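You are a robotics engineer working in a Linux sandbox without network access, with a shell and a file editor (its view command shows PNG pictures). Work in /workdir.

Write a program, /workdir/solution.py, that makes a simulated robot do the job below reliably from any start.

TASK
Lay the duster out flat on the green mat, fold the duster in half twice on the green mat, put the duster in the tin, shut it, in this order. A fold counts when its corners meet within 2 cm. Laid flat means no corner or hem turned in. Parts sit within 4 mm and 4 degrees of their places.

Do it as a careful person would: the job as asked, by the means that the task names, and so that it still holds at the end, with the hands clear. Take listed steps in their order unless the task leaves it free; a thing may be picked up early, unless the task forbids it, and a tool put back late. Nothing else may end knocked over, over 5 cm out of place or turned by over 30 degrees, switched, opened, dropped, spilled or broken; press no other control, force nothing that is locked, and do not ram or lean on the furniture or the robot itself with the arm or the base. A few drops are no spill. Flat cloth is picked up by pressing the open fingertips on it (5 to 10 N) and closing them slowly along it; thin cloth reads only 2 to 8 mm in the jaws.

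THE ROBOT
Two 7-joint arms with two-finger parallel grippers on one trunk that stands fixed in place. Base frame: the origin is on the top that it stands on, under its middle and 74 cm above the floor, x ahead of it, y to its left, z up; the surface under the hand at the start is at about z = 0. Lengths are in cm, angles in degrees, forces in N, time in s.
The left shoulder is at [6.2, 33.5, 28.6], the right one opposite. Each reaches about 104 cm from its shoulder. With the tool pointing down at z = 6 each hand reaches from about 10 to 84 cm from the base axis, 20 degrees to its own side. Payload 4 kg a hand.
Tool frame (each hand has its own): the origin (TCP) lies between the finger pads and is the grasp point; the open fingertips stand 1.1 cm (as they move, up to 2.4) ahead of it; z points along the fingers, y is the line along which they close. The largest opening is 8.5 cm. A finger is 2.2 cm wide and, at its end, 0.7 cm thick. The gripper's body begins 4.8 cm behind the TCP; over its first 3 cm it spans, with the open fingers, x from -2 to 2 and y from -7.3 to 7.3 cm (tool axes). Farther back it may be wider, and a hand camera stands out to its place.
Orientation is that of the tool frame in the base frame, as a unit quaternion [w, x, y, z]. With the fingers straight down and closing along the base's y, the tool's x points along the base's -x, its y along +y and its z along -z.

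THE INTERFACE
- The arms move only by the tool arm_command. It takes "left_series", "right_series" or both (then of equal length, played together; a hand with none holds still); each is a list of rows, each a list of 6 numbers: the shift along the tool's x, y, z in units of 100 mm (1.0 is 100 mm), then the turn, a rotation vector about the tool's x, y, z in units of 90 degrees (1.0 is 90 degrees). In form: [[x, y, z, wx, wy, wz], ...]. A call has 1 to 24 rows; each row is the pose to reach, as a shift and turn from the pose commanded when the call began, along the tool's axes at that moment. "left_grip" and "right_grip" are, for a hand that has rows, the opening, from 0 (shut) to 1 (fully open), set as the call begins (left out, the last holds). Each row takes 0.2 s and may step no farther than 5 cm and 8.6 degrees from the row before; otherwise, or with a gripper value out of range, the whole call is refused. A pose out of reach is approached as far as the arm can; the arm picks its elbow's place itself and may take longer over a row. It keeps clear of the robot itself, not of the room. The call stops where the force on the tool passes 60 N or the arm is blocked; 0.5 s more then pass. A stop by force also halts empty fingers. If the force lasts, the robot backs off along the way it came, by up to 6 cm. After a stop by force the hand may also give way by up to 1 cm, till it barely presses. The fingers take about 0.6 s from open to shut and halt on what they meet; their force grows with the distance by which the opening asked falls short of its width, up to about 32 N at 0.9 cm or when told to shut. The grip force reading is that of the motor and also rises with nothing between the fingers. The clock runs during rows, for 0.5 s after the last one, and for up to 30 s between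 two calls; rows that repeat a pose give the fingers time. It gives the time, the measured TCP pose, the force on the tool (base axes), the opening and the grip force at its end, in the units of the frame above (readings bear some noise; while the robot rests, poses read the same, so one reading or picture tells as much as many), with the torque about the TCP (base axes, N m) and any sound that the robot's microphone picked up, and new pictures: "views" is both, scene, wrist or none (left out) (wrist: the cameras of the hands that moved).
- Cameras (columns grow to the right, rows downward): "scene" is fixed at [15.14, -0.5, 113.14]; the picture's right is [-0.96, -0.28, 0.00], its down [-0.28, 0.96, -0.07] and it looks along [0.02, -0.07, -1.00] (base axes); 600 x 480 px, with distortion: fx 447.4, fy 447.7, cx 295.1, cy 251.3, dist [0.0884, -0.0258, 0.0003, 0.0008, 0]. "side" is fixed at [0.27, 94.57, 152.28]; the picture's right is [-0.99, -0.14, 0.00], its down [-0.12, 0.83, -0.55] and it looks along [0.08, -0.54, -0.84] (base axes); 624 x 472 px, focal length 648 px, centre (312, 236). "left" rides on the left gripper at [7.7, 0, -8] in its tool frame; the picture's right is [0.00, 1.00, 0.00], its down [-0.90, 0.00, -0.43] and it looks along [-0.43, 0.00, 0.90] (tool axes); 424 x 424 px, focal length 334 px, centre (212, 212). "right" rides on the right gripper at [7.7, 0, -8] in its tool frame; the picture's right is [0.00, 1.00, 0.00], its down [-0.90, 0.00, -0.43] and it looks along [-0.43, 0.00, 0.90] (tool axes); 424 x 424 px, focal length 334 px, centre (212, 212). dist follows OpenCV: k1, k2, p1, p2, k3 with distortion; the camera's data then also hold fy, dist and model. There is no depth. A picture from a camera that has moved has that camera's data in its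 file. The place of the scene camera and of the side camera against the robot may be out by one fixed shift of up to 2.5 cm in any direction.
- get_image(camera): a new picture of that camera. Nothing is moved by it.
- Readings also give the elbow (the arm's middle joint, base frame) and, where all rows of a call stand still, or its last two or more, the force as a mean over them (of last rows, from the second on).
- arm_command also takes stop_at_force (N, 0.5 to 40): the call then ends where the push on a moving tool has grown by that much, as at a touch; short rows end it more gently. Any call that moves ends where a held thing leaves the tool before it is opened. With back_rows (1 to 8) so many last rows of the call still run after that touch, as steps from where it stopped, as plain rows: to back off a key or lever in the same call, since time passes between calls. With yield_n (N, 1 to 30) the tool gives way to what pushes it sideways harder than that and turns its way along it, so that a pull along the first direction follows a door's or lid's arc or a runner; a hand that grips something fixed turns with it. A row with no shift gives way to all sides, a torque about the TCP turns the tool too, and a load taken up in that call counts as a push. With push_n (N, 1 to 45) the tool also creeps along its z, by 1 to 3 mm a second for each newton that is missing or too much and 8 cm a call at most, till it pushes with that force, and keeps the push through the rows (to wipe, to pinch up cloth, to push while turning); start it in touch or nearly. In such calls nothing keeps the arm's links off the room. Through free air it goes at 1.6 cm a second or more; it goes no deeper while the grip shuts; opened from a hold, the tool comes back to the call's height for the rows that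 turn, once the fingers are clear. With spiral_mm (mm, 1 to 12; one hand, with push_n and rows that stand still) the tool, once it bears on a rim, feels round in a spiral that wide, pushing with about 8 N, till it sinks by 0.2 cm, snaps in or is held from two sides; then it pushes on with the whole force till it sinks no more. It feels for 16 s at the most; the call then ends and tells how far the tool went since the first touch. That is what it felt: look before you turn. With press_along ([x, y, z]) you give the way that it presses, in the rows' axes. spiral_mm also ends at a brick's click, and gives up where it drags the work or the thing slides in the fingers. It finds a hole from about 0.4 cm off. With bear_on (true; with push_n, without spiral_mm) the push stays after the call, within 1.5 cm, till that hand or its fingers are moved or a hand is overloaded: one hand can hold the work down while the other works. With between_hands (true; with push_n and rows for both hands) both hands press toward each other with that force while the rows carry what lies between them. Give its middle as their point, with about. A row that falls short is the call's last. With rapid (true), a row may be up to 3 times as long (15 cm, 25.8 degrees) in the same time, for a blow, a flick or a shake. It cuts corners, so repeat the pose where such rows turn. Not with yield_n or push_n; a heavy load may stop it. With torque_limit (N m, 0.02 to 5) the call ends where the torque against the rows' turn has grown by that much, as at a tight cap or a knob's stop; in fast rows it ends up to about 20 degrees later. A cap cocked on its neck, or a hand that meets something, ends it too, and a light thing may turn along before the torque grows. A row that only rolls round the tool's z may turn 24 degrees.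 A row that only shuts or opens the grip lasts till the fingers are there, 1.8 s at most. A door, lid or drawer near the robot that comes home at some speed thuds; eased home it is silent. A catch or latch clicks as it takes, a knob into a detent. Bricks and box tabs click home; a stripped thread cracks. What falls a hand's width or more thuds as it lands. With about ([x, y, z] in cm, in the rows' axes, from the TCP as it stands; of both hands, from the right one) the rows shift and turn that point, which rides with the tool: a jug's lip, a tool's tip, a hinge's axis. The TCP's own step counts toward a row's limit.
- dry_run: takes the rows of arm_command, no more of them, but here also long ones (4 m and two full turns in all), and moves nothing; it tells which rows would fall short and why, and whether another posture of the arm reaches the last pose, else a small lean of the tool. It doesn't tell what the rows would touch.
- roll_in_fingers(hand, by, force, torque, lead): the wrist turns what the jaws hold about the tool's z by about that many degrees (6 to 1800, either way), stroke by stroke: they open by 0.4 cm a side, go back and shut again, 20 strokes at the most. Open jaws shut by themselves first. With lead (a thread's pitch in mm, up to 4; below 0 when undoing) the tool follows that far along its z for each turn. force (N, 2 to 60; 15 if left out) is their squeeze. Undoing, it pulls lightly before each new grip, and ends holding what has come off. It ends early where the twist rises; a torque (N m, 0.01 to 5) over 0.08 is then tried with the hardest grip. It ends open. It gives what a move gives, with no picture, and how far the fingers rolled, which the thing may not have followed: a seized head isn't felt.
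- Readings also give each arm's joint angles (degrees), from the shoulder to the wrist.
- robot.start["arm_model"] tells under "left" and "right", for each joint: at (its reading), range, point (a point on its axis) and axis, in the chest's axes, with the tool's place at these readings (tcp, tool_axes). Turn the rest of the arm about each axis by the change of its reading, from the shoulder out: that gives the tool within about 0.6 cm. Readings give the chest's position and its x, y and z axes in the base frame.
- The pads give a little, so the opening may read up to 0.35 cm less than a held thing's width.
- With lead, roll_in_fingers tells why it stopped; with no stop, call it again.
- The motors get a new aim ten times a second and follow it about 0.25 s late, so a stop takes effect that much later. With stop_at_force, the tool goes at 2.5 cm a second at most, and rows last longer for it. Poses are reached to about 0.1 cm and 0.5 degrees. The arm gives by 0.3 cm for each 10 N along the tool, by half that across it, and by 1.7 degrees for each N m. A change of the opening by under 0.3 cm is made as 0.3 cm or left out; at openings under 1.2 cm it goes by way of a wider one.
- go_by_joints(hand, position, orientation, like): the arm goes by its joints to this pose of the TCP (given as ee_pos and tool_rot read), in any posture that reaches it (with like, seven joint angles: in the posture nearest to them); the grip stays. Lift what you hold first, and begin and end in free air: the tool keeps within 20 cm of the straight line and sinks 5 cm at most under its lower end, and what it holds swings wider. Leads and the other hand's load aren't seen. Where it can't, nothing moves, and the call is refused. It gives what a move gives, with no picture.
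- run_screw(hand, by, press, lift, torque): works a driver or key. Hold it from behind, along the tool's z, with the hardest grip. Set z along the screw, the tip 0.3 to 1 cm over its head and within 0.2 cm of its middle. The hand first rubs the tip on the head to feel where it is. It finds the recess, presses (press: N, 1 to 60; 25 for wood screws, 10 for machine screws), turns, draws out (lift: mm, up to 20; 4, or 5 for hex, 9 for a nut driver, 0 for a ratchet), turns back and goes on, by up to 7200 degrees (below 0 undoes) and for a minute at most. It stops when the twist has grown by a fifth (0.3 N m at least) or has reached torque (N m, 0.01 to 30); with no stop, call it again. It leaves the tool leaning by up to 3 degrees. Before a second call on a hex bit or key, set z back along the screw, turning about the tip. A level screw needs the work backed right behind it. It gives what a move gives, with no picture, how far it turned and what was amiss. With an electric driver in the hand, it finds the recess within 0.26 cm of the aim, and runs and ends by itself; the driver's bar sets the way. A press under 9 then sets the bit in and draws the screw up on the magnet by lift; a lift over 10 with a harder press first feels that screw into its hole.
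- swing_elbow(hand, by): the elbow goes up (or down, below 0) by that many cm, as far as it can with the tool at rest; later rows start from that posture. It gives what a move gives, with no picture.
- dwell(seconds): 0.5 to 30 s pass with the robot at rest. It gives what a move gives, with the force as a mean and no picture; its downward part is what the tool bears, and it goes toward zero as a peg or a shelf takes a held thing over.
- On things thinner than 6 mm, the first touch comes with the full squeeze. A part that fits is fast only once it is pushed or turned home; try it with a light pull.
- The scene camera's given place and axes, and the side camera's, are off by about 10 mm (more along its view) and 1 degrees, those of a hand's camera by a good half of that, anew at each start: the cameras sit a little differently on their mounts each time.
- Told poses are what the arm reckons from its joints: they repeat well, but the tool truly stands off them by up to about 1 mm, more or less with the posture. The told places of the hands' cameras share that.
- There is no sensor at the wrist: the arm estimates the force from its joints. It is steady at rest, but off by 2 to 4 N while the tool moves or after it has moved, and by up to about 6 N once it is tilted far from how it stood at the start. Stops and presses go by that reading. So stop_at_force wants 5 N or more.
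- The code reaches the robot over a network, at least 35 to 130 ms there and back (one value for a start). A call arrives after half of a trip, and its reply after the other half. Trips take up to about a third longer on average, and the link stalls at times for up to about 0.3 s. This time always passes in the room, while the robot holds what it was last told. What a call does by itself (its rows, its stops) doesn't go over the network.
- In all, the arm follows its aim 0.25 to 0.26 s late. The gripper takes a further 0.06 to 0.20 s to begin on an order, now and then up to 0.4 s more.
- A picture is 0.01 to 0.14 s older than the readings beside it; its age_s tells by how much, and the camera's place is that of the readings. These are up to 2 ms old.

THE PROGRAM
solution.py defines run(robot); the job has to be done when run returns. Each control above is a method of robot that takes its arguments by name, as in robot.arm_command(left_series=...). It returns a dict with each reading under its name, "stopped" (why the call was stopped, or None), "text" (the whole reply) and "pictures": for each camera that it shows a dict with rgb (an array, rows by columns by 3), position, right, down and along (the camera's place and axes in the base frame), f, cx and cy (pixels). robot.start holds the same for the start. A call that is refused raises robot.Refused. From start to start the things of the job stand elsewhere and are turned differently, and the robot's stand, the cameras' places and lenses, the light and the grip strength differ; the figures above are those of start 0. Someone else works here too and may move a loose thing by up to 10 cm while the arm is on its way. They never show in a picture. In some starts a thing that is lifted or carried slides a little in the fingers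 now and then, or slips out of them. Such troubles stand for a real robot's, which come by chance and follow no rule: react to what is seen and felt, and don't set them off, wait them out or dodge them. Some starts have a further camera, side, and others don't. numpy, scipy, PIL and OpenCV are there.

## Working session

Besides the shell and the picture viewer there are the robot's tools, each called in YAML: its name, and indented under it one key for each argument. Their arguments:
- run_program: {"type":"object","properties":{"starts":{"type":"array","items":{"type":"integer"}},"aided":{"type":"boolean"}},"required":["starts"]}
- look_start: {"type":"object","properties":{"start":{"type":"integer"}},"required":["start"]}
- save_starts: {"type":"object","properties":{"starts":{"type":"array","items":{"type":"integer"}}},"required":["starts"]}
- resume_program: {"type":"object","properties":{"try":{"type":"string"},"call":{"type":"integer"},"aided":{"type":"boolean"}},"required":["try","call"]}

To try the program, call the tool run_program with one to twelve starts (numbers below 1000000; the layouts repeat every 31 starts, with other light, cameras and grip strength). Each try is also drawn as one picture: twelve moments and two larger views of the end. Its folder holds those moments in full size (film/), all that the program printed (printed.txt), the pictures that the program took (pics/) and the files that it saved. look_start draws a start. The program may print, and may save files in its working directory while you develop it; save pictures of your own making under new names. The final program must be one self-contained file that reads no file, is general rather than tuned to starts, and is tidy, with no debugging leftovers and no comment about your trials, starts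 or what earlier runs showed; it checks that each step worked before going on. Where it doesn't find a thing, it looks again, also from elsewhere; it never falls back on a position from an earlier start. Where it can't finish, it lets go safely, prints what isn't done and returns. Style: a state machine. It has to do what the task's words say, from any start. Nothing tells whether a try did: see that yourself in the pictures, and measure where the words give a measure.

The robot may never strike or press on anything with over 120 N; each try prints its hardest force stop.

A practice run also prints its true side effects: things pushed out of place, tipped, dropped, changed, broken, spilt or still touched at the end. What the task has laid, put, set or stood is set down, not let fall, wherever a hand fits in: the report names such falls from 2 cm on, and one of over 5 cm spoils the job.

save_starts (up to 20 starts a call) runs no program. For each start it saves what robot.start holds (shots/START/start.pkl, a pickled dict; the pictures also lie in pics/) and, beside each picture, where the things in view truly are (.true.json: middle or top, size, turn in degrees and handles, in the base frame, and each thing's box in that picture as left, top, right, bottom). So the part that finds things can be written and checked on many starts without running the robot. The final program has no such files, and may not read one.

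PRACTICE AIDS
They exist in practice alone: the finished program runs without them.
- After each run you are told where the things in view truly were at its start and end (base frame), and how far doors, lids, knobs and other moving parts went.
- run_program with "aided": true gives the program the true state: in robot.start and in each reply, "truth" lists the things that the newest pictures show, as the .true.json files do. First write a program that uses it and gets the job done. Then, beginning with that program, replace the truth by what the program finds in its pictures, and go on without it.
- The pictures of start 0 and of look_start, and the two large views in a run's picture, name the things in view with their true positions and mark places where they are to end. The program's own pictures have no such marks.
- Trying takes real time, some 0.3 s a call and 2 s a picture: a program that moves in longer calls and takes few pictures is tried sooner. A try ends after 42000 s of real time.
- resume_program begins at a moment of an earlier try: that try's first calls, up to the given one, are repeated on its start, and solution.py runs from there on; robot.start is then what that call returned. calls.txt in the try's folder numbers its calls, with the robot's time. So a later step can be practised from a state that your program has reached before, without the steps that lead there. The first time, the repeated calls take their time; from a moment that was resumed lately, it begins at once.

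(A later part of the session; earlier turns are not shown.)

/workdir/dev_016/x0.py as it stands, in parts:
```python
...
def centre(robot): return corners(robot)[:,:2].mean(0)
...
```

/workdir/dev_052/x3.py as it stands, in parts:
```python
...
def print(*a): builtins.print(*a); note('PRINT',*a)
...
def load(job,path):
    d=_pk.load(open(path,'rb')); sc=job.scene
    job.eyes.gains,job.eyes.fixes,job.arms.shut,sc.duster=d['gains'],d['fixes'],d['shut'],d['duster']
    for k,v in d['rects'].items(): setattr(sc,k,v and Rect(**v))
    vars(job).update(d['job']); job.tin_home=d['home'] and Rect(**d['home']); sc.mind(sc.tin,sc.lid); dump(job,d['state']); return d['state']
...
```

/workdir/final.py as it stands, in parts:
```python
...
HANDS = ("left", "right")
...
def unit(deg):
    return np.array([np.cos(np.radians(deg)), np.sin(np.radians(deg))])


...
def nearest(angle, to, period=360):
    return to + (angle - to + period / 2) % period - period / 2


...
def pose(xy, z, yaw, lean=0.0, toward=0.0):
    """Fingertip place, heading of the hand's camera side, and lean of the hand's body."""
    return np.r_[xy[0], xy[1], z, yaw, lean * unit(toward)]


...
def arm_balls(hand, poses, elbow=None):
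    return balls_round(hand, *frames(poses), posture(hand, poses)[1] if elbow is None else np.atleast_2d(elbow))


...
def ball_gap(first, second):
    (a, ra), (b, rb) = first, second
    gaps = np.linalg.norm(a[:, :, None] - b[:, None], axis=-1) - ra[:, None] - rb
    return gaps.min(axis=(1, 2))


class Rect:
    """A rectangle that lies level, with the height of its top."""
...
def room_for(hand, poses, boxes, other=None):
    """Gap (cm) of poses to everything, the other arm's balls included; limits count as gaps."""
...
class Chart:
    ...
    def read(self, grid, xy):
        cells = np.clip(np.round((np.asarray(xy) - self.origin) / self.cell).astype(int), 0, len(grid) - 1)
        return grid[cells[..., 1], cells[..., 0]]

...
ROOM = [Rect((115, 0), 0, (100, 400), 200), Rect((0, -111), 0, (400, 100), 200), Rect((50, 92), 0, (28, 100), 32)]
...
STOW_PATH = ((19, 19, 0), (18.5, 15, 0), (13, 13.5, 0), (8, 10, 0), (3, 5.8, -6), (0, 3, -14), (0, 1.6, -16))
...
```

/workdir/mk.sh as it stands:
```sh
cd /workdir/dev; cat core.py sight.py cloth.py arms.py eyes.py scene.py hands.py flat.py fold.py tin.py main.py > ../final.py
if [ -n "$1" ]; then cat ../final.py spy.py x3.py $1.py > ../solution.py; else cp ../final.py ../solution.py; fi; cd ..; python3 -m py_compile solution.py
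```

```bash
cd /workdir; sh mk.sh; cat > t65.py <<'E'
import json,numpy as np,pickle,glob
exec(open('final.py').read())
tins={}
for n in range(31):
    T={t['name']:t for t in json.load(open(f'shots/{n}/pics/000_scene.true.json'))['things']}
    tins[n]=(Rect(T['tin']['centre'],T['tin']['yaw'],18.6,5),Rect(T['tin lid']['centre'],T['tin lid']['yaw'],18.8,1.5))
def poses(mid,z,along,span,flips,leans,back=0):
    return {h:pose(mid+s*span/2*unit(along),z,along+f,l,along+90-s*90)+pose((0,0),0,0,back,along+90) for h,s,f,l in zip(HANDS,(1,-1),flips,leans)}
def room(P,boxes):
    return min(ball_gap(arm_balls('left',P['left']),arm_balls('right',P['right']))[0],*(room_for(h,P[h],boxes)[0] for h in HANDS))
span=10.4
print('packet')
for flips in((0,180),(0,0),(180,180),(180,0),(0,-180),(-180,0)):
    print(flips,[(l,round(room(poses(np.array([24.4,16.2]),.5,0,span,flips,l),ROOM),1)) for l in((6,6),(10,10),(14,14),(18,18),(22,22))])
for n,(tin,lid) in tins.items():
    out=[]
    for along in nearest(tin.yaw,0,90)+np.array([-90,0,90]):
        way=along-90
        for flips in((0,180),(0,0)):
            r=max((min(room(poses(tin.centre+(3.2-b)*unit(way),z,along,span,flips,l,-k),ROOM+[lid]) for b,z,k in STOW_PATH[1::2]),l) for l in product((4,10,16,22),repeat=2))
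            if r[0]>-1: out.append(f'{along:.0f}/{flips[1]}:{r[0]:.1f}{r[1]}')
    print(n,tin.centre.round(),*out)
E
python3 t65.py
```

```text
packet
(0, 180) [((6, 6), np.float64(-0.5)), ((10, 10), np.float64(1.4)), ((14, 14), np.float64(3.2)), ((18, 18), np.float64(4.1)), ((22, 22), np.float64(4.0))]
(0, 0) [((6, 6), np.float64(-3.6)), ((10, 10), np.float64(-2.0)), ((14, 14), np.float64(-0.2)), ((18, 18), np.float64(1.6)), ((22, 22), np.float64(3.5))]
(180, 180) [((6, 6), np.float64(-10.2)), ((10, 10), np.float64(-8.9)), ((14, 14), np.float64(-8.0)), ((18, 18), np.float64(-7.4)), ((22, 22), np.float64(-6.9))]
(180, 0) [((6, 6), np.float64(-10.2)), ((10, 10), np.float64(-8.9)), ((14, 14), np.float64(-8.0)), ((18, 18), np.float64(-7.4)), ((22, 22), np.float64(-6.9))]
(0, -180) [((6, 6), np.float64(-31.1)), ((10, 10), np.float64(-33.7)), ((14, 14), np.float64(-36.4)), ((18, 18), np.float64(-39.0)), ((22, 22), np.float64(-41.4))]
(-180, 0) [((6, 6), np.float64(-1.5)), ((10, 10), np.float64(-3.3)), ((14, 14), np.float64(-3.7)), ((18, 18), np.float64(-1.9)), ((22, 22), np.float64(0.0))]
0 [45. -7.] 54/0:0.7(22, 10)
1 [44. -6.] 14/180:4.1(10, 22) 14/0:2.0(16, 22) 104/0:0.7(10, 22)
2 [ 42. -12.] 21/180:3.0(16, 16) 21/0:2.0(22, 16)
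3 [ 40. -10.] 17/180:4.0(22, 10) 17/0:2.0(22, 16)
4 [ 41. -15.] 40/0:0.7(22, 10)
5 [45. -8.] -13/180:0.8(4, 22) -13/0:-0.3(10, 22) 77/0:0.2(22, 16)
6 [ 39. -15.] 14/180:2.8(22, 10) 14/0:1.0(22, 16)
7 [48. -2.] 23/180:1.5(4, 22) 23/0:0.5(10, 22) 113/0:-0.3(10, 22)
8 [35. -1.] -15/180:1.4(10, 16) -15/0:-0.2(16, 16) 75/0:0.7(22, 10)
9 [ 44. -10.] 38/0:2.0(22, 16)
10 [ 42. -10.] 20/180:3.7(16, 16) 20/0:2.0(22, 16)
11 [41. -9.] 35/180:2.6(22, 16) 35/0:2.0(22, 16)
12 [ 46. -12.] 16/180:2.8(4, 22) 16/0:0.7(10, 22) 106/0:1.1(16, 22)
13 [46. -4.] -12/180:0.1(4, 22) -12/0:-0.7(4, 22) 78/0:0.7(22, 10)
14 [42. -3.] -135/180:-0.8(22, 4) -135/0:-0.4(22, 4) 45/0:2.0(22, 16)
15 [ 41. -14.] 2/180:3.9(16, 16) 2/0:2.0(16, 22) 92/0:0.2(16, 16)
16 [ 38. -14.] 18/180:2.8(22, 4) 18/0:0.8(22, 16)
17 [ 37. -12.] 8/180:4.0(22, 10) 8/0:2.0(22, 16)
18 [48.  1.] 0/180:0.4(4, 22) 0/0:-0.7(4, 22) 90/0:3.4(22, 22)
19 [ 32. -17.] 1/180:2.1(22, 4) 1/0:0.7(22, 10)
20 [49.  2.] 79/0:1.2(22, 16)
21 [ 45. -10.] 44/0:1.8(22, 16)
22 [ 36. -14.] 5/180:3.5(22, 10) 5/0:2.0(22, 16)
23 [ 36. -16.] 0/180:3.0(22, 10) 0/0:1.7(22, 16)
24 [ 43. -10.] 56/0:0.7(22, 10)
25 [ 33. -12.] 8/180:2.9(22, 10) 8/0:1.6(22, 16)
26 [ 38. -11.] 24/180:3.4(22, 10) 24/0:1.5(22, 16)
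27 [39. -5.] 12/180:4.9(16, 22) 12/0:3.4(22, 22)
28 [43. -4.] -30/180:0.2(4, 22) -30/0:-0.7(4, 22) 60/0:0.7(22, 10)
29 [ 43. -11.] 28/180:3.4(22, 10) 28/0:2.0(22, 16)
30 [ 38. -13.] 6/180:4.1(22, 10) 6/0:2.0(22, 16) 96/0:-0.7(16, 10)
```

```bash
cd /workdir; cat t64.py; python3 t64.py 2>&1 | cut -c1-200 | head -70
```

```text
import sys,glob,re,ast,numpy as np
np.set_printoptions(precision=1,suppress=True,floatmode='fixed',sign=' ',linewidth=200)
res={1023:'2.1 top-1.1 2nd+.3',1028:'2.9 rot',1033:'1.5 -1 -.2',1043:'2.1 -1.8 -.1',1048:'3.1 bottom',1053:'1.2',1027:'bad',1032:'1.85 -1.1 +.6',1037:'1.6',1042:'2.4 -2.1 -1',1047:'1.1',439:'1.4',462:'1.3',445:'1.8',442:'S0 1.7',458:'S0 1.1',438:'S1 5.8'}
for d in sorted(glob.glob('runs/052_start*'))+[f'runs/051_start{k}' for k in(439,462,445,442,458,438)]:
    st=None;seq=[];n=int(d[14:]);M0=None
    for l in open(d+'/log.txt'):
        if l.startswith('STATE'): st=l.split()[1]
        m=re.match(r'(\d+) \w+ t=',l)
        if m: push='push_n' in l
        if st=='stow' and l.startswith('    r [') and push:
            p=ast.literal_eval(l[6:l.index(']')+1]); w=float(l.split(' w ')[1].split()[0]); F=ast.literal_eval(l[l.index('F [')+2:].split(']')[0]+']'); M=ast.literal_eval(l[l.index('M [')+2:].split(']')[0]+']')
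            seq.append((p[1]+w/2,F[1],M[0],p[2],p[0]))
        if st=='stow' and l.startswith('== pinch'): P=ast.literal_eval(re.match(r'== pinch \[\. right (\[.*?\])',l)[1]); break
        if st=='stow' and l.startswith('    r ['): W=float(l.split(' w ')[1].split()[0]); G=float(l.split(' w ')[1].split()[1])
    if seq:
        s=np.array(seq)[:-1]; print(n,'w',W,G,res[n]); print('    in',s[1:,0]-s[0,0],'Fy',s[:,1].round().astype(int),'Mx',s[:,2],'z',(s[:,3]*100).round().astype(int))
1023 w 0.88 38.6 2.1 top-1.1 2nd+.3
    in [-0.3 -0.5 -0.4 -0.2 -0.1  0.0  0.1] Fy [ -6 -14 -18 -14 -12 -10 -15  -6] Mx [-0.5 -0.6 -0.2 -0.5 -0.1  0.1  0.6  0.5] z [ 225  238  248  259  266  267  269  281]
1027 w 0.48 44.0 bad
    in [-0.5 -0.5 -0.4 -0.1 -0.0  0.2 -0.2] Fy [ -4 -14 -13 -13  -7  -6  -4  -2] Mx [-0.5 -0.6 -0.7 -0.5 -0.3  0.1  0.1 -0.1] z [ 238  242  254  263  270  271  273  293]
1028 w 0.31 33.7 2.9 rot
    in [-0.4 -0.8 -0.5 -0.4 -0.3  0.2 -0.2] Fy [ -4 -12 -18 -16 -14 -14  -5  -2] Mx [-1.0 -1.0 -1.1 -0.5 -0.5 -0.3 -0.2 -0.0] z [ 229  238  247  257  265  267  267  280]
1032 w 0.92 37.7 1.85 -1.1 +.6
    in [-0.4 -0.7 -0.6 -0.4 -0.1 -0.1  0.0] Fy [ -4 -13 -16 -15 -11  -8  -9  -3] Mx [-0.8 -1.1 -0.7 -0.6 -0.9 -0.3 -0.1 -0.0] z [ 235  244  253  263  272  275  276  286]
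1033 w 0.33 42.0 1.5 -1 -.2
    in [-0.5 -0.7 -0.5 -0.3 -0.1  0.1 -0.2] Fy [ -5 -13 -18 -14 -11  -8  -6  -3] Mx [-0.6 -1.0 -0.9 -0.7 -0.6 -0.2  0.0  0.0] z [ 237  246  253  264  271  274  275  289]
1037 w 1.08 13.7 1.6
    in [-0.2 -0.6 -0.7 -0.5 -0.3 -0.1 -0.1] Fy [ -5  -9 -14 -16 -12 -11 -11  -2] Mx [-0.8 -1.3 -1.4 -1.2 -0.9 -0.9 -0.5 -0.3] z [ 214  238  242  253  264  267  268  278]
1042 w 0.71 18.8 2.4 -2.1 -1
    in [-0.4 -0.6 -0.5 -0.2 -0.1 -0.2 -0.2] Fy [ -5 -11 -17 -13 -11  -8 -11  -5] Mx [-0.8 -1.3 -0.9 -0.8 -0.4 -0.5 -0.2  0.1] z [ 234  244  253  265  272  276  279  288]
1043 w 0.84 23.2 2.1 -1.8 -.1
    in [-0.3 -0.6 -0.6 -0.6 -0.4 -0.2 -0.2] Fy [ -5 -11 -16 -16 -16 -12 -11  -7] Mx [-0.4 -0.7 -0.4 -0.3 -0.2  0.0  0.3  0.1] z [ 234  244  254  266  272  274  280  314]
1047 w 0.87 44.8 1.1
    in [-0.4 -0.8 -0.4 -0.2 -0.2  0.1  0.0] Fy [ -5 -13 -19 -12 -10  -9  -9  -3] Mx [-0.8 -1.2 -1.0 -0.9 -0.8 -0.7 -0.4 -0.3] z [ 234  242  252  265  271  271  273  283]
1048 w 1.0 14.3 3.1 bottom
    in [-0.4 -0.6 -0.7 -0.5 -0.5 -0.2 -0.1] Fy [ -5 -12 -17 -17 -15 -16 -13  -5] Mx [-0.7 -1.0 -0.8 -0.9 -0.7 -0.4 -0.2  0.1] z [ 230  242  253  260  267  271  272  285]
1053 w 0.8 42.5 1.2
    in [-0.6 -0.5 -0.4 -0.1 -0.2 -0.2 -0.1] Fy [ -4 -15 -16 -14 -10 -10 -13  -4] Mx [-0.8 -1.0 -0.4 -0.6 -0.2  0.0 -0.0 -0.1] z [ 237  244  257  265  272  275  276  285]
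439 w 1.08 14.6 1.4
    in [-0.3 -0.7 -0.6 -0.5 -0.2 -0.1 -0.1] Fy [ -4 -12 -18 -15 -13  -9 -10  -3] Mx [-0.9 -1.1 -1.3 -0.8 -0.5 -0.5 -0.4 -0.1] z [ 229  238  243  261  269  271  272  283]
462 w 0.92 35.6 1.3
    in [-0.3 -0.7 -0.6 -0.3 -0.0 -0.1 -0.1] Fy [ -4 -10 -17 -15 -11  -9 -10  -2] Mx [-0.8 -1.4 -1.1 -0.8 -0.5 -0.1  0.0 -0.2] z [ 229  242  249  262  269  271  274  285]
445 w 0.72 29.2 1.8
    in [-0.3 -0.5 -0.5 -0.4 -0.3 -0.1  0.1] Fy [ -7 -16 -20 -18 -14 -15 -12  -3] Mx [-0.4 -0.8 -0.8 -0.8 -0.6 -0.5 -0.1  0.4] z [ 231  241  252  264  271  273  277  315]
442 w 0.53 41.9 S0 1.7
    in [-0.4 -0.3 -0.5 -0.5 -0.4 -0.3 -0.1  0.0  0.2 -0.1] Fy [ -4 -14 -11 -13 -10 -11  -8  -7  -4  -3  -5] Mx [-0.4 -0.7 -0.4 -0.7 -0.4 -0.3 -0.2 -0.1  0.2  0.3  0.3] z [ 189  198  221  237  254  262
458 w 0.91 28.2 S0 1.1
    in [-0.3 -0.5 -0.5 -0.5 -0.3  0.2 -0.1 -0.1  0.1 -0.0] Fy [ -4  -8 -12 -11 -11  -8   1  -4  -5  -2  -1] Mx [-0.6 -0.7 -0.7 -0.8 -0.5 -0.4 -0.1 -0.2  0.0  0.1 -0.1] z [ 170  191  210  230  241  254
438 w 0.48 21.3 S1 5.8
    in [-0.2 -0.4 -0.4 -0.6 -0.4 -0.5 -0.2 -0.2 -0.3 -0.2] Fy [ -4  -8 -15 -14 -14 -11 -14  -8 -10 -10  -2] Mx [-0.8 -1.0 -1.1 -1.0 -0.7 -0.7 -0.6 -0.4 -0.3 -0.2 -0.1] z [ 162  192  201  223  242  253
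```

```bash
cd /workdir; cat > t66.py <<'E'
import sys,glob,re,ast,numpy as np
np.set_printoptions(precision=1,suppress=True,floatmode='fixed',sign=' ',linewidth=200)
for d in sys.argv[1:]:
    d='runs/'+d; st=None;order=None;F=None;print(d);done=False
    for l in open(d+'/log.txt'):
        if l.startswith('STATE'):
            if st=='check_tin': break
            st=l.split()[1]; pend=True
        m=re.match(r'(\d+) \w+ t=',l)
        if m: n=m[1]
        if l.startswith('    r ['): p=ast.literal_eval(l[6:l.index(']')+1]); w=l.split(' w ')[1].split()[:2]
        if l.startswith('    T'):
            T=np.array(ast.literal_eval(l[6:l.index(' top')]))
            if st=='spread': F=T; order=None
            if pend and st=='fold_twice' and order is None and F is not None:
                near=np.argsort(T[:,1])[:2]; far=np.argsort(T[:,1])[2:]
                order=[*near[np.argsort(F[near,1])],*far[np.argsort(F[far,1])][::-1]]
            pend=False
            if st in('stow','check_tin'):
                U=T[order]; print(' ',n,np.array(p),*w,'bottom',U[3]-p,'|',*(U[:3]-U[3]))
E
python3 t66.py 051_start{439,462,458,442,438} 048_start{343,348,368}
```

```text
runs/051_start439Traceback (most recent call last):
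  File "/workdir/t66.py", line 15, in <module>
    if pend and st=='fold_twice' and order is None and F is not None:
       ^^^^
NameError: name 'pend' is not defined
```

```bash
cd /workdir; sed -i 's/done=False/pend=False/' t66.py; python3 t66.py 051_start{439,462,458,442,438} 048_start{343,348,368} | cut -c1-150
```

```text
runs/051_start439
  178 [ 19.6  20.4  37.8] 8.53 0.0 bottom [ -1.8   8.2 -37.5] | [ 0.2 -0.5  0.5] [ 0.2  0.3  0.3] [ 0.0 -0.2  0.2]
  181 [ 19.5  16.3  13.8] 5.72 0.1 bottom [ -1.7  12.3 -13.5] | [ 0.2 -0.5  0.5] [ 0.2  0.3  0.3] [ 0.0 -0.2  0.2]
  193 [ 24.6  18.7   2.8] 1.15 16.2 bottom [-6.8  9.9 -2.5] | [-0.1 -0.7  0.5] [ 0.1  0.7  0.3] [ 0.1  0.0  0.2]
  194 [ 24.7  18.8   3.3] 1.08 14.6 bottom [-6.9  9.8 -3.0] | [ 0.0 -0.1  0.4] [ 0.2  1.2  0.2] [ 0.2  0.5  0.0]
  195 [ 24.8  21.8  21.2] 1.08 14.6 bottom [ -6.6  -0.4 -13.9] | [-0.1  2.2  2.2] [ 0.5  2.6  0.3] [ 0.1  0.5  0.2]
  196 [49.3 -8.5 21.6] 1.01 12.9 bottom [ -0.9  -6.0 -14.2] | [-1.5 -0.6  2.4] [-1.6  0.5  0.4] [-1.0  0.2  0.3]
  197 [49.3 -8.5 21.6] 1.01 13.3 bottom [ -0.1  -6.1 -14.3] | [-1.7 -0.6  2.4] [-1.8  0.5  0.4] [-0.8  0.2  0.2]
  198 [37.8 -8.5 17.2] 1.01 12.7 bottom [ -1.4  -5.9 -14.2] | [-1.4 -0.8  2.5] [-1.6  0.3  0.5] [-0.9  0.0  0.3]
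  199 [55.8 -8.6  3.9] 1.01 12.3 bottom [-10.0  -7.2  -3.4] | [ 1.1 -0.1  0.4] [-0.2  0.4  0.3] [ 0.0  0.0  0.2]
  200 [57.0 -8.6  4.1] 3.38 0.1 bottom [-11.2  -7.2  -3.6] | [ 1.2  0.0  0.4] [-0.1  0.4  0.3] [ 0.0  0.0  0.2]
  203 [ 53.2 -13.6  26.8] 8.53 0.1 bottom [ -7.4  -2.2 -26.3] | [ 1.2  0.0  0.4] [-0.1  0.4  0.3] [ 0.0  0.0  0.2]
runs/051_start462
  200 [ 19.5  20.3  37.9] 8.53 0.1 bottom [ -1.8   8.2 -37.6] | [ 0.4 -0.2  0.8] [ 0.1  0.3  0.3] [ 0.0 -0.2  0.2]
  202 [ 19.3  16.1  13.8] 5.73 0.2 bottom [ -1.6  12.4 -13.5] | [ 0.4 -0.2  0.8] [ 0.1  0.3  0.3] [ 0.0 -0.2  0.2]
  214 [ 24.5  18.6   2.9] 0.97 36.1 bottom [-6.8  9.9 -2.6] | [ 0.2 -0.2  0.7] [ 0.1  0.8  0.3] [ 0.1  0.2  0.1]
  215 [ 24.5  18.7   3.4] 0.92 35.6 bottom [-6.8  9.8 -3.1] | [ 0.2  0.1  0.7] [ 0.1  1.1  0.3] [ 0.1  0.5  0.1]
  216 [ 24.5  21.9  21.3] 0.92 35.4 bottom [ -5.6   0.7 -14.3] | [-0.7  2.1  2.7] [ 0.2  1.8  0.6] [-0.3  1.2  0.5]
  217 [49.2 -3.5 21.2] 0.8 35.8 bottom [ -0.2  -5.9 -14.3] | [-2.7 -0.5  2.6] [-2.1  0.3  0.6] [-1.4 -0.1  0.4]
  218 [49.1 -3.5 21.2] 0.8 35.5 bottom [ -0.2  -5.7 -14.3] | [-2.4 -0.7  2.6] [-1.8  0.2  0.6] [-1.2 -0.3  0.4]
  219 [37.8 -3.4 17.3] 0.8 36.0 bottom [ -1.5  -5.6 -14.3] | [-2.1 -0.8  2.8] [-1.7  0.0  0.8] [-1.0 -0.4  0.6]
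  220 [55.7 -3.4  3.8] 0.76 35.9 bottom [-9.5 -7.8 -3.3] | [ 0.9  0.5  0.6] [-0.3  0.7  0.3] [ 0.1 -0.1  0.2]
  221 [56.9 -3.5  4.0] 3.16 0.1 bottom [-10.4  -7.3  -3.5] | [ 0.9  0.5  0.6] [-0.3  0.7  0.3] [ 0.1 -0.1  0.2]
  224 [53.1 -8.4 26.8] 8.53 0.1 bottom [ -6.6  -2.4 -26.3] | [ 0.9  0.5  0.6] [-0.3  0.7  0.3] [ 0.1 -0.1  0.2]
runs/051_start458
  180 [ 19.4  20.4  37.9] 8.53 0.0 bottom [ -1.7   8.2 -37.6] | [-0.1 -0.5  0.6] [-0.2  0.0  0.2] [ 0.2 -0.4  0.2]
  182 [ 19.3  17.3  13.8] 7.51 0.0 bottom [ -1.6  11.3 -13.5] | [-0.1 -0.5  0.6] [-0.2  0.0  0.2] [ 0.2 -0.4  0.2]
  197 [ 24.6  20.6   2.8] 1.09 29.0 bottom [-6.9  7.9 -2.5] | [-0.1 -0.6  0.6] [-0.2  0.3  0.2] [ 0.2 -0.3  0.2]
  198 [ 24.5  20.6   3.3] 0.91 28.2 bottom [-6.8  7.9 -3.0] | [-0.1 -0.5  0.6] [-0.2  0.4  0.2] [ 0.1 -0.3  0.2]
  199 [ 24.5  23.8  21.2] 0.88 28.7 bottom [ -5.7   0.3 -12.9] | [-0.1  1.3  2.4] [-0.1  1.2  0.8] [-0.2  0.5  0.7]
  200 [ 47.7 -16.0  21.2] 0.81 29.3 bottom [ -3.5  -4.8 -12.9] | [-1.3  1.0  2.3] [-1.3  1.0  0.9] [-0.9  0.4  0.7]
  201 [ 47.7 -16.0  21.2] 0.81 28.9 bottom [ -3.1  -5.1 -12.9] | [-1.4  1.0  2.3] [-1.4  1.0  0.8] [-1.0  0.4  0.7]
  202 [37.0 -8.4 17.2] 0.81 28.6 bottom [ -4.3  -4.1 -12.8] | [-0.9  0.5  2.4] [-1.1  0.6  1.0] [-0.7  0.0  0.8]
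  203 [ 51.7 -18.5   3.9] 0.73 27.5 bottom [-10.0  -1.2  -3.3] | [ 0.7  0.0  0.5] [ 0.2  0.3  0.2] [ 0.1 -0.3  0.2]
  204 [ 52.7 -19.2   4.1] 3.12 0.0 bottom [-11.0  -0.5  -3.5] | [ 0.7  0.0  0.5] [ 0.2  0.3  0.2] [ 0.1 -0.4  0.2]
  207 [ 48.5 -22.4  26.9] 8.53 0.1 bottom [ -6.8   2.8 -26.3] | [ 0.9 -0.3  0.6] [ 0.2  0.3  0.3] [ 0.1 -0.4  0.2]
runs/051_start442
  185 [ 19.4  20.2  37.9] 8.5 0.0 bottom [ -1.8   8.3 -37.6] | [-0.3 -0.7  0.6] [-0.1 -0.3  0.3] [ 0.0 -0.4  0.2]
  187 [ 19.3  17.0  13.8] 7.53 0.1 bottom [ -1.7  11.5 -13.5] | [-0.3 -0.7  0.6] [-0.1 -0.3  0.3] [ 0.0 -0.4  0.2]
  202 [ 24.3  20.5   2.9] 0.56 42.1 bottom [-6.7  8.0 -2.6] | [-0.4 -1.0  0.6] [-0.1 -0.1  0.3] [ 0.0 -0.3  0.2]
  203 [ 24.4  20.6   3.3] 0.53 41.9 bottom [-6.8  7.9 -3.0] | [-0.4 -1.0  0.6] [-0.2 -0.1  0.3] [ 0.0 -0.3  0.2]
  204 [ 24.4  23.8  21.3] 0.53 41.2 bottom [ -6.0   1.6 -11.2] | [-1.1  0.5  2.4] [-0.5  0.4  0.7] [-0.6 -0.1  0.8]
  205 [49.0 -1.1 21.4] 0.49 41.9 bottom [ -2.0  -6.0 -11.3] | [-0.4 -1.2  2.6] [-0.6 -0.5  0.7] [-0.1 -0.5  0.8]
  206 [48.9 -1.1 21.3] 0.49 42.0 bottom [ -1.8  -6.1 -11.3] | [-0.5 -1.2  2.6] [-0.6 -0.4  0.8] [-0.1 -0.5  0.8]
  207 [35.7 -1.0 17.2] 0.49 41.8 bottom [ -1.7  -6.0 -11.3] | [-0.5 -1.3  2.7] [-0.6 -0.6  0.8] [-0.1 -0.6  0.8]
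  208 [53.6 -1.0  3.8] 0.49 41.5 bottom [-7.0 -7.0 -3.2] | [ 1.5 -0.8  0.4] [ 0.0 -0.3  0.4] [ 0.2 -0.2  0.1]
  209 [54.8 -1.0  4.1] 2.87 0.0 bottom [-8.3 -7.0 -3.5] | [ 1.5 -0.8  0.3] [ 0.1 -0.3  0.4] [ 0.3 -0.2  0.1]
  212 [52.8 -6.0 26.8] 8.5 0.1 bottom [ -6.3  -2.0 -26.2] | [ 1.5 -0.8  0.4] [ 0.1 -0.3  0.4] [ 0.3 -0.2  0.1]
runs/051_start438
  178 [ 19.5  20.6  37.8] 8.51 0.0 bottom [ -1.7   7.9 -37.5] | [ 0.1 -0.5  1.1] [-0.1  0.6  0.3] [ 0.2 -0.4  0.2]
  180 [ 19.8  17.3  13.8] 7.52 0.1 bottom [ -2.0  11.2 -13.5] | [ 0.1 -0.5  1.1] [-0.1  0.6  0.3] [ 0.2 -0.4  0.2]
  195 [ 24.7  20.6   3.1] 0.81 9.9 bottom [-6.9  7.8 -2.8] | [ 0.0 -0.6  0.9] [ 0.0  0.9  0.3] [ 0.2 -0.2  0.2]
  196 [ 24.6  20.7   3.6] 0.48 21.3 bottom [-6.8  7.7 -3.4] | [ 0.1 -0.6  1.0] [ 0.1  0.8  0.4] [ 0.2 -0.2  0.2]
  197 [ 24.7  23.7  21.2] 0.44 21.8 bottom [ -3.7  -0.0 -15.4] | [-2.7  2.7  6.3] [-2.6  1.9  4.2] [-3.0  0.7  5.0]
  198 [ 44.7 -18.1  21.5] 0.44 21.8 bottom [ -1.8  -3.1 -15.5] | [-4.5  0.9  6.2] [-3.7  0.3  4.1] [-3.4 -0.9  5.0]
  199 [ 44.7 -18.1  21.5] 0.44 22.1 bottom [ -1.8  -3.2 -15.5] | [-4.6  1.1  6.2] [-3.8  0.5  4.1] [-3.5 -0.8  5.0]
  200 [36.3 -8.0 17.3] 0.44 21.5 bottom [ -2.7  -2.3 -15.4] | [-4.1  1.0  6.3] [-3.5  0.8  4.2] [-3.3 -0.6  5.1]
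  201 [ 48.1 -21.7   4.2] 0.44 21.7 bottom [-9.3  5.0 -3.4] | [ 0.7 -5.5  0.4] [ 0.0 -4.3 -0.1] [ 0.5 -5.8 -0.3]
  202 [ 48.8 -22.6   4.2] 2.83 0.2 bottom [-10.0   5.9  -3.5] | [ 0.6 -5.4  0.5] [ 0.0 -4.3 -0.1] [ 0.5 -5.8 -0.2]
  207 [ 43.9 -24.6  26.8] 8.51 0.0 bottom [ -5.1   7.9 -26.1] | [ 0.6 -5.4  0.5] [ 0.0 -4.2 -0.1] [ 0.5 -5.8 -0.2]
runs/048_start343
  192 [ 19.3  20.4  37.7] 8.51 0.1 bottom [ -1.5   8.2 -37.4] | [-0.2 -0.6  0.4] [ 0.1  0.1  0.5] [ 0.0 -0.4  0.2]
  194 [ 19.4  16.0  13.8] 5.25 0.1 bottom [ -1.6  12.6 -13.5] | [-0.2 -0.6  0.4] [ 0.1  0.1  0.5] [ 0.0 -0.4  0.2]
  198 [ 24.4  16.3   2.5] 5.36 2.8 bottom [-6.6 12.3 -2.2] | [-0.2 -0.6  0.4] [ 0.1  0.1  0.5] [ 0.0 -0.4  0.2]
  199 [ 24.4  16.4   2.6] 4.67 6.1 bottom [-6.6 12.2 -2.3] | [-0.2 -0.6  0.4] [ 0.1  0.1  0.5] [ 0.0 -0.4  0.2]
  200 [ 24.5  16.9   2.7] 3.81 5.3 bottom [-6.7 11.7 -2.4] | [-0.2 -0.6  0.4] [ 0.0  0.1  0.5] [ 0.0 -0.4  0.2]
  201 [ 24.5  17.2   2.7] 2.96 4.4 bottom [-6.7 11.4 -2.4] | [-0.3 -0.8  0.4] [ 0.0  0.2  0.5] [ 0.0 -0.4  0.2]
  202 [ 24.5  17.8   2.8] 2.08 2.7 bottom [-6.7 10.8 -2.5] | [-0.3 -0.8  0.4] [ 0.0  0.2  0.5] [ 0.0 -0.4  0.2]
  203 [ 24.5  18.2   2.8] 1.28 5.7 bottom [-6.7 10.4 -2.5] | [-0.3 -0.7  0.4] [ 0.0  0.2  0.4] [ 0.0 -0.4  0.2]
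  204 [ 24.5  18.5   2.9] 1.12 18.8 bottom [-6.7 10.1 -2.6] | [-0.3 -0.5  0.3] [ 0.0  0.3  0.3] [ 0.0 -0.3  0.2]
  205 [ 24.5  18.5   2.9] 1.12 18.9 bottom [-6.7 10.1 -2.6] | [-0.3 -0.5  0.3] [ 0.0  0.3  0.3] [ 0.0 -0.3  0.2]
  206 [ 24.5  18.5   2.9] 1.12 18.2 bottom [-6.7 10.1 -2.6] | [-0.3 -0.5  0.3] [ 0.0  0.3  0.3] [ 0.0 -0.3  0.2]
  207 [ 24.6  18.6   3.3] 1.12 19.0 bottom [-6.8 10.0 -3.0] | [-0.3 -0.3  0.3] [ 0.0  0.5  0.3] [ 0.0 -0.2  0.2]
  208 [ 24.5  21.8  21.3] 1.12 18.5 bottom [ -5.5  -2.9 -15.3] | [-1.6  3.9  4.1] [-0.8  3.6  1.6] [-1.5  3.0  0.5]
  209 [40.6 -8.4 21.2] 1.12 19.1 bottom [ -3.8  -4.6 -15.2] | [-3.2  2.9  4.0] [-2.2  3.0  1.6] [-2.3  1.4  0.4]
  210 [40.6 -8.4 21.2] 1.12 18.4 bottom [ -5.2  -2.8 -15.3] | [-1.7  1.2  4.1] [-1.0  1.9  1.7] [-1.3  0.7  0.5]
  211 [ 36.6   2.0  17.4] 1.12 18.3 bottom [ -4.8  -2.7 -15.5] | [-2.2  1.4  4.3] [-1.5  2.3  1.8] [-1.9  1.4  0.7]
  212 [ 43.3 -14.6   3.8] 1.09 18.3 bottom [-10.2   7.6  -3.2] | [ 0.4 -2.1  0.3] [ 0.7 -0.5  0.4] [-0.3 -0.1  0.2]
  213 [ 43.7 -15.8   4.1] 3.52 0.1 bottom [-10.5   8.7  -3.5] | [ 0.4 -2.1  0.3] [ 0.7 -0.4  0.4] [-0.3 -0.1  0.2]
  216 [ 37.4 -13.2  26.8] 8.51 0.1 bottom [ -4.2   6.2 -26.2] | [ 0.4 -2.1  0.3] [ 0.7 -0.4  0.4] [-0.3 -0.1  0.2]
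runs/048_start348
  192 [ 25.3  16.8  37.8] 8.51 0.0 bottom [ -8.0  11.8 -37.5] | [-0.2 -1.0  0.4] [ 0.7 -0.2  0.4] [ 0.1 -0.5  0.2]
  194 [ 19.4  16.1  13.8] 5.21 0.1 bottom [ -2.1  12.5 -13.5] | [-0.2 -1.0  0.4] [ 0.7 -0.2  0.4] [ 0.1 -0.5  0.2]
  198 [ 24.3  16.6   2.5] 5.36 4.5 bottom [-7.0 12.1 -2.2] | [-0.2 -1.0  0.4] [ 0.7 -0.2  0.4] [ 0.1 -0.5  0.2]
  199 [ 24.3  16.4   2.5] 4.71 8.8 bottom [-7.0 12.2 -2.2] | [-0.1 -1.0  0.5] [ 0.7 -0.2  0.4] [ 0.1 -0.5  0.2]
  200 [ 24.4  16.9   2.6] 3.8 7.0 bottom [-7.1 11.7 -2.3] | [ 0.2 -0.8  0.5] [ 0.7 -0.2  0.4] [ 0.1 -0.5  0.2]
  201 [ 24.4  17.3   2.7] 2.96 4.9 bottom [-7.1 11.3 -2.4] | [ 0.1 -1.0  0.5] [ 0.6 -0.2  0.4] [ 0.1 -0.5  0.2]
  202 [ 24.4  18.0   2.7] 2.09 3.0 bottom [-7.1 10.6 -2.4] | [ 0.1 -0.9  0.5] [ 0.6 -0.2  0.4] [ 0.0 -0.5  0.2]
  203 [ 24.4  18.3   2.8] 1.37 9.0 bottom [-7.1 10.3 -2.5] | [ 0.1 -0.7  0.5] [ 0.7  0.1  0.4] [ 0.1 -0.2  0.2]
  204 [ 24.3  18.7   2.8] 1.03 24.7 bottom [-7.0  9.9 -2.4] | [ 0.3 -0.1  0.4] [ 0.8  0.7  0.3] [ 0.2  0.4  0.1]
  205 [ 24.3  18.7   2.9] 0.99 24.0 bottom [-7.0  9.9 -2.5] | [ 0.3 -0.1  0.4] [ 0.8  0.7  0.3] [ 0.2  0.5  0.1]
  206 [ 24.3  18.7   2.9] 0.99 24.1 bottom [-7.0  9.9 -2.5] | [ 0.3 -0.1  0.4] [ 0.8  0.7  0.3] [ 0.2  0.5  0.1]
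  207 [ 24.4  18.9   3.3] 0.99 23.8 bottom [-7.1  9.7 -2.9] | [ 0.3  0.0  0.4] [ 0.8  0.8  0.2] [ 0.2  0.5  0.1]
  208 [ 24.3  22.1  21.3] 0.99 23.3 bottom [ -5.9   0.6 -14.1] | [-0.6  2.1  2.5] [ 0.0  1.9  0.7] [ 0.2  1.4  0.4]
  209 [ 46.8   2.1  21.3] 0.99 23.3 bottom [ -5.3  -2.5 -14.3] | [-1.5  2.4  2.4] [-0.7  2.3  0.6] [-0.3  2.0  0.4]
  210 [ 46.8   2.2  21.3] 0.99 23.6 bottom [ -5.3  -2.4 -14.3] | [-1.4  2.2  2.4] [-0.6  2.1  0.6] [-0.3  2.0  0.4]
  211 [ 42.4  12.4  17.3] 0.99 23.6 bottom [ -5.8  -0.7 -14.2] | [-1.3  1.4  2.6] [-0.6  1.5  0.7] [-0.2  1.4  0.5]
  212 [49.5 -4.1  3.9] 0.99 23.8 bottom [-10.4   6.4  -3.4] | [ 0.7 -0.7  0.5] [ 0.7  0.6  0.3] [ 0.0 -0.2  0.2]
  213 [50.0 -5.2  4.2] 3.38 0.0 bottom [-10.4   6.9  -3.7] | [ 0.8 -0.8  0.5] [ 0.7  0.5  0.3] [ 0.0 -0.2  0.2]
  216 [44.1 -3.9 26.8] 8.51 0.1 bottom [ -4.5   5.6 -26.3] | [ 0.8 -0.8  0.5] [ 0.7  0.5  0.3] [ 0.0 -0.2  0.2]
runs/048_start368
  193 [ 25.3  16.8  37.9] 8.52 0.0 bottom [ -7.5  11.9 -37.6] | [ 0.0 -0.7  0.6] [-0.2  0.0  0.5] [ 0.0 -0.3  0.2]
  195 [ 19.3  16.1  13.8] 5.24 0.1 bottom [ -1.5  12.6 -13.5] | [ 0.0 -0.7  0.6] [-0.2  0.0  0.5] [ 0.0 -0.3  0.2]
  199 [ 24.3  16.3   2.5] 5.43 5.0 bottom [-6.5 12.4 -2.2] | [ 0.0 -0.7  0.6] [-0.2  0.0  0.5] [ 0.0 -0.3  0.2]
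  200 [ 24.4  16.5   2.6] 4.68 6.2 bottom [-6.6 12.2 -2.3] | [-0.1 -0.7  0.6] [-0.2  0.0  0.5] [ 0.0 -0.3  0.2]
  201 [ 24.4  16.8   2.7] 3.8 5.9 bottom [-6.6 11.9 -2.4] | [-0.1 -0.8  0.6] [-0.2  0.0  0.5] [ 0.0 -0.3  0.2]
  202 [ 24.5  17.2   2.7] 3.0 4.3 bottom [-6.7 11.5 -2.4] | [-0.1 -0.9  0.6] [-0.1  0.1  0.5] [ 0.0 -0.2  0.2]
  203 [ 24.4  17.9   2.8] 2.12 2.5 bottom [-6.6 10.8 -2.5] | [-0.1 -0.8  0.6] [-0.1  0.1  0.5] [ 0.0 -0.2  0.2]
  204 [ 24.4  18.2   2.8] 1.27 4.1 bottom [-6.6 10.5 -2.5] | [-0.1 -0.7  0.6] [-0.1  0.1  0.5] [ 0.0 -0.2  0.2]
  205 [ 24.4  18.6   2.9] 0.81 14.5 bottom [-6.6 10.1 -2.6] | [ 0.0 -0.2  0.6] [-0.1  0.6  0.5] [ 0.1  0.2  0.1]
  206 [ 24.5  18.7   2.9] 0.81 14.4 bottom [-6.7 10.0 -2.6] | [ 0.0 -0.2  0.6] [-0.1  0.6  0.5] [ 0.1  0.3  0.1]
  207 [ 24.5  18.7   2.9] 0.81 14.0 bottom [-6.7 10.0 -2.6] | [ 0.0 -0.2  0.6] [-0.1  0.6  0.5] [ 0.1  0.3  0.1]
  208 [ 24.6  18.6   3.4] 0.75 14.0 bottom [-6.8 10.1 -3.1] | [ 0.0 -0.2  0.6] [-0.1  0.6  0.5] [ 0.1  0.3  0.1]
  209 [ 24.5  21.9  21.3] 0.75 13.7 bottom [ -4.8  -1.9 -15.8] | [-2.1  4.5  4.4] [-1.4  4.0  2.4] [-1.6  0.6  1.8]
  210 [37.7 -1.0 21.2] 0.75 13.7 bottom [ -4.1  -3.7 -15.6] | [-2.8  2.9  4.0] [-2.1  3.2  2.0] [-1.3 -0.4  1.7]
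  211 [37.7 -0.9 21.2] 0.75 13.9 bottom [ -4.8  -2.2 -15.8] | [-2.2  2.4  4.2] [-1.5  3.1  2.3] [-1.5  0.3  1.7]
  212 [ 35.4  10.0  17.2] 0.75 13.5 bottom [ -4.0  -2.4 -15.9] | [-3.1  3.2  4.3] [-2.3  3.9  2.5] [-1.9  0.1  1.7]
  213 [39.2 -7.5  3.9] 0.75 13.7 bottom [-8.7  9.6 -3.2] | [ 0.4 -2.2  0.7] [ 0.9 -0.6  0.9] [-0.4 -1.0  0.5]
  214 [39.4 -8.7  4.2] 3.16 0.1 bottom [-8.9 10.8 -3.5] | [ 0.4 -2.2  0.7] [ 0.9 -0.6  0.9] [-0.4 -1.0  0.5]
  219 [33.8 -6.0 26.9] 8.52 0.1 bottom [ -3.2   8.1 -26.2] | [ 0.4 -2.2  0.7] [ 0.9 -0.6  0.9] [-0.4 -1.0  0.5]
```

```bash
cd /workdir; cat > t67.py <<'E'
import sys,glob,re,ast,numpy as np
np.set_printoptions(precision=1,suppress=True,floatmode='fixed',sign=' ',linewidth=200)
out=[]
for d in sorted(glob.glob('runs/04*_start*')+glob.glob('runs/05[01]_start*')):
    st=None;P=None;k=0;T0=None;Fy=[]
    try: f=open(d+'/log.txt')
    except: continue
    for l in f:
        if l.startswith('STATE'): st=l.split()[1]; P=None
        m=re.match(r'(\d+) \w+ t=',l)
        if m: push='push_n' in l
        if l.startswith('    r ['):
            p=ast.literal_eval(l[6:l.index(']')+1]); w=l.split(' w ')[1].split()[:2]
        if l.startswith('== pinch') and st in('stow','check_folds') and 'True' in l:
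            m=re.match(r'== pinch \[\. right (\[.*?\]) (\S+) (\S+)',l); P=(ast.literal_eval(m[1]),m[2],m[3]); k+=1
        if l.startswith('    T'):
            T=np.array(ast.literal_eval(l[6:l.index(' top')]))
            if not P and T[:,2].max()<3: T0=T
            if P and p[2]>17 and T[:,2].min()>1.5:
                if np.linalg.norm(T0[:,None]-T0,axis=-1).max()<2.3:
                    o=np.argsort(-T0[:,2],kind='stable'); D=np.linalg.norm(T[o]-(np.array(p)-[0,0,2.2]),axis=1)
                    out.append((float(P[1]),float(P[2]),f'{d[5:8]} {d[14:]:4} k{k} o{P[1]} p{P[2]} tilt{np.hypot(*P[0][4:]):.0f} w{w[0]:5} G{w[1]:5} reach {D} spread {np.ptp(D):.1f} z {np.ptp(T[:,2]):.1f}'))
                P=None
for o in sorted(out): print(o[2])
E
python3 t67.py
```

```text
045 158  k1 o4.00 p12.00 tilt7 w0.48  G6.2   reach [ 17.0  17.7  17.5  17.3] spread 0.6 z 0.7
045 160  k1 o4.00 p12.00 tilt7 w0.48  G6.1   reach [ 16.7  17.4  17.5  17.4] spread 0.8 z 1.1
045 165  k1 o4.00 p12.00 tilt7 w0.48  G8.7   reach [ 16.9  17.3  17.3  17.2] spread 0.4 z 0.7
045 167  k1 o4.00 p12.00 tilt7 w0.52  G7.9   reach [ 17.0  17.4  17.3  17.0] spread 0.3 z 0.7
045 181  k1 o4.00 p12.00 tilt7 w0.31  G21.5  reach [ 16.8  17.5  17.8  17.7] spread 1.0 z 1.0
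045 163  k2 o4.20 p12.00 tilt7 w0.36  G4.6   reach [ 14.8  16.1  16.7  17.2] spread 2.3 z 2.1
045 161  k3 o4.40 p12.00 tilt7 w0.32  G34.8  reach [ 14.2  15.8  16.0  16.3] spread 2.0 z 1.9
045 173  k4 o4.60 p12.00 tilt7 w0.36  G27.0  reach [ 16.2  17.3  17.2  17.2] spread 1.0 z 1.3
045 157  k1 o5.00 p12.00 tilt6 w0.37  G36.9  reach [ 15.5  17.0  16.7  16.8] spread 1.5 z 1.3
045 158  k2 o5.00 p12.00 tilt6 w0.53  G4.5   reach [ 15.8  16.6  17.4  16.8] spread 1.5 z 1.4
040 128  k1 o5.20 p10.00 tilt6 w0.6   G4.7   reach [ 11.4  12.2  14.5  13.7] spread 3.1 z 3.6
042 143  k1 o5.20 p10.00 tilt6 w0.81  G20.8  reach [ 12.2  11.8  13.3  12.2] spread 1.4 z 2.1
042 145  k1 o5.20 p10.00 tilt6 w0.53  G30.1  reach [ 11.9  12.7  11.7  12.1] spread 1.0 z 2.0
048 341  k1 o5.20 p10.00 tilt6 w0.43  G5.6   reach [ 11.7  13.1  13.4  13.5] spread 1.8 z 2.8
048 343  k1 o5.20 p10.00 tilt6 w1.12  G18.5  reach [ 11.5  13.1  14.4  14.5] spread 3.0 z 4.1
048 364  k1 o5.20 p10.00 tilt6 w0.43  G5.7   reach [ 11.8  12.8  12.6  13.7] spread 1.9 z 3.2
047 314  k1 o5.20 p13.00 tilt6 w0.96  G30.2  reach [ 11.7  13.0  13.1  13.4] spread 1.7 z 3.0
048 348  k1 o5.20 p13.00 tilt6 w0.99  G23.3  reach [ 11.8  12.9  13.0  13.3] spread 1.5 z 2.5
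048 363  k1 o5.20 p13.00 tilt6 w0.89  G43.2  reach [ 11.7  13.1  13.2  13.0] spread 1.4 z 2.0
048 368  k1 o5.20 p13.00 tilt6 w0.75  G13.7  reach [ 11.8  13.0  13.5  14.5] spread 2.7 z 4.4
049 377  k1 o5.20 p13.00 tilt6 w1.04  G19.9  reach [ 12.0  13.0  13.2  13.3] spread 1.3 z 2.5
049 378  k1 o5.20 p13.00 tilt6 w0.78  G34.8  reach [ 11.8  13.3  15.4  14.9] spread 3.6 z 4.7
049 380  k1 o5.20 p13.00 tilt6 w0.87  G38.7  reach [ 11.9  12.6  13.1  13.4] spread 1.5 z 2.4
049 389  k1 o5.20 p13.00 tilt6 w1.08  G19.2  reach [ 11.9  12.9  14.1  14.3] spread 2.4 z 3.5
049 390  k1 o5.20 p13.00 tilt6 w1.09  G19.2  reach [ 12.2  13.1  14.2  14.3] spread 2.1 z 3.7
049 391  k1 o5.20 p13.00 tilt6 w0.68  G14.1  reach [ 11.9  13.4  15.1  15.1] spread 3.2 z 4.8
049 393  k1 o5.20 p13.00 tilt6 w0.97  G27.8  reach [ 11.8  12.7  12.8  13.2] spread 1.3 z 2.5
049 398  k1 o5.20 p13.00 tilt6 w0.32  G24.9  reach [ 12.4  13.5  15.6  15.1] spread 3.1 z 3.6
050 406  k1 o5.20 p13.00 tilt6 w0.79  G36.8  reach [ 12.0  19.8  19.3  15.2] spread 7.8 z 6.5
050 408  k1 o5.20 p13.00 tilt6 w1.04  G22.7  reach [ 12.1  13.3  14.5  14.5] spread 2.3 z 3.9
050 410  k1 o5.20 p13.00 tilt6 w0.59  G25.6  reach [ 11.3  12.9  12.8  13.9] spread 2.6 z 3.2
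050 412  k1 o5.20 p13.00 tilt6 w0.28  G42.5  reach [ 12.0  14.1  14.1  14.2] spread 2.2 z 3.2
050 413  k1 o5.20 p13.00 tilt6 w0.8   G31.1  reach [ 12.1  13.2  15.3  15.4] spread 3.2 z 4.8
050 414  k1 o5.20 p13.00 tilt6 w0.4   G40.6  reach [ 11.0  11.7  11.9  14.4] spread 3.4 z 5.5
050 416  k1 o5.20 p13.00 tilt6 w0.33  G40.2  reach [ 12.1  13.6  14.0  14.2] spread 2.1 z 3.4
050 421  k1 o5.20 p13.00 tilt6 w1.05  G23.1  reach [ 11.9  13.3  14.2  14.4] spread 2.5 z 3.5
050 407  k3 o5.60 p13.00 tilt6 w0.33  G37.6  reach [ 10.7  12.9  13.1  13.2] spread 2.4 z 3.4
044 155  k1 o5.70 p10.00 tilt5 w0.72  G36.9  reach [ 12.0  13.4  13.4  12.5] spread 1.4 z 2.1
044 157  k1 o5.70 p10.00 tilt5 w0.33  G36.9  reach [ 11.3  12.0  11.8  12.4] spread 1.1 z 2.3
044 162  k1 o5.70 p10.00 tilt5 w0.72  G18.8  reach [ 10.9  12.0  13.0  13.2] spread 2.3 z 3.8
044 169  k1 o5.70 p10.00 tilt5 w0.41  G23.5  reach [ 11.6  12.0  11.8  12.3] spread 0.7 z 2.1
044 158  k1 o5.70 p15.00 tilt5 w0.97  G29.5  reach [ 13.1  11.9  13.3  13.6] spread 1.7 z 2.7
044 160  k1 o5.70 p15.00 tilt5 w1.05  G17.9  reach [ 11.9  13.1  13.3  13.5] spread 1.6 z 2.7
044 163  k1 o5.70 p15.00 tilt5 w0.36  G8.4   reach [ 11.8  12.6  12.6  14.0] spread 2.2 z 3.3
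044 165  k1 o5.70 p15.00 tilt5 w1.03  G23.2  reach [ 12.2  13.0  13.4  13.6] spread 1.4 z 2.4
044 173  k1 o5.70 p15.00 tilt5 w0.48  G6.7   reach [ 11.5  11.9  11.8  12.7] spread 1.2 z 3.1
051 439  k1 o5.70 p22.00 tilt5 w1.08  G14.6  reach [ 11.8  13.1  13.2  13.4] spread 1.7 z 2.2
051 445  k1 o5.70 p22.00 tilt5 w0.72  G28.6  reach [ 11.1  12.2  12.3  12.5] spread 1.4 z 2.7
051 452  k1 o5.70 p22.00 tilt5 w1.2   G25.9  reach [ 11.9  13.2  13.2  13.4] spread 1.5 z 3.2
051 462  k1 o5.70 p22.00 tilt5 w0.92  G35.4  reach [ 11.7  13.0  13.2  13.4] spread 1.7 z 2.7
046 192  k2 o5.90 p15.00 tilt5 w0.67  G9.7   reach [  9.6  10.7  10.4  11.0] spread 1.5 z 2.6
046 254  k2 o5.90 p15.00 tilt5 w0.84  G13.1  reach [ 10.8   9.7  10.8  11.7] spread 2.0 z 3.7
040 146  k1 o6.20 p10.00 tilt5 w1.21  G24.0  reach [ 12.3  13.1  13.1  13.0] spread 0.8 z 2.1
042 141  k1 o6.20 p10.00 tilt5 w0.59  G7.6   reach [ 12.0  11.9  13.1  12.2] spread 1.2 z 2.2
042 126  k2 o6.80 p10.00 tilt5 w0.44  G33.1  reach [  9.7   9.7   9.7  10.6] spread 0.9 z 1.8
042 146  k3 o7.40 p10.00 tilt4 w0.43  G6.4   reach [ 7.8  8.7  8.9  8.7] spread 1.1 z 6.2
051 442  k1 o7.50 p15.00 tilt4 w0.53  G41.2  reach [ 10.0  10.8  10.7  11.0] spread 1.0 z 2.4
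051 458  k1 o7.50 p15.00 tilt4 w0.88  G28.7  reach [ 10.3  11.6  11.6  12.1] spread 1.9 z 2.4
051 438  k1 o7.50 p22.00 tilt4 w0.44  G21.8  reach [  9.8  11.2  10.6  13.7] spread 3.9 z 6.3
051 451  k1 o7.50 p22.00 tilt4 w0.4   G28.9  reach [  9.9  11.0  10.9  13.7] spread 3.8 z 6.0
051 459  k1 o7.50 p22.00 tilt4 w0.75  G37.4  reach [ 10.6  11.6  11.4  12.0] spread 1.4 z 2.2
```

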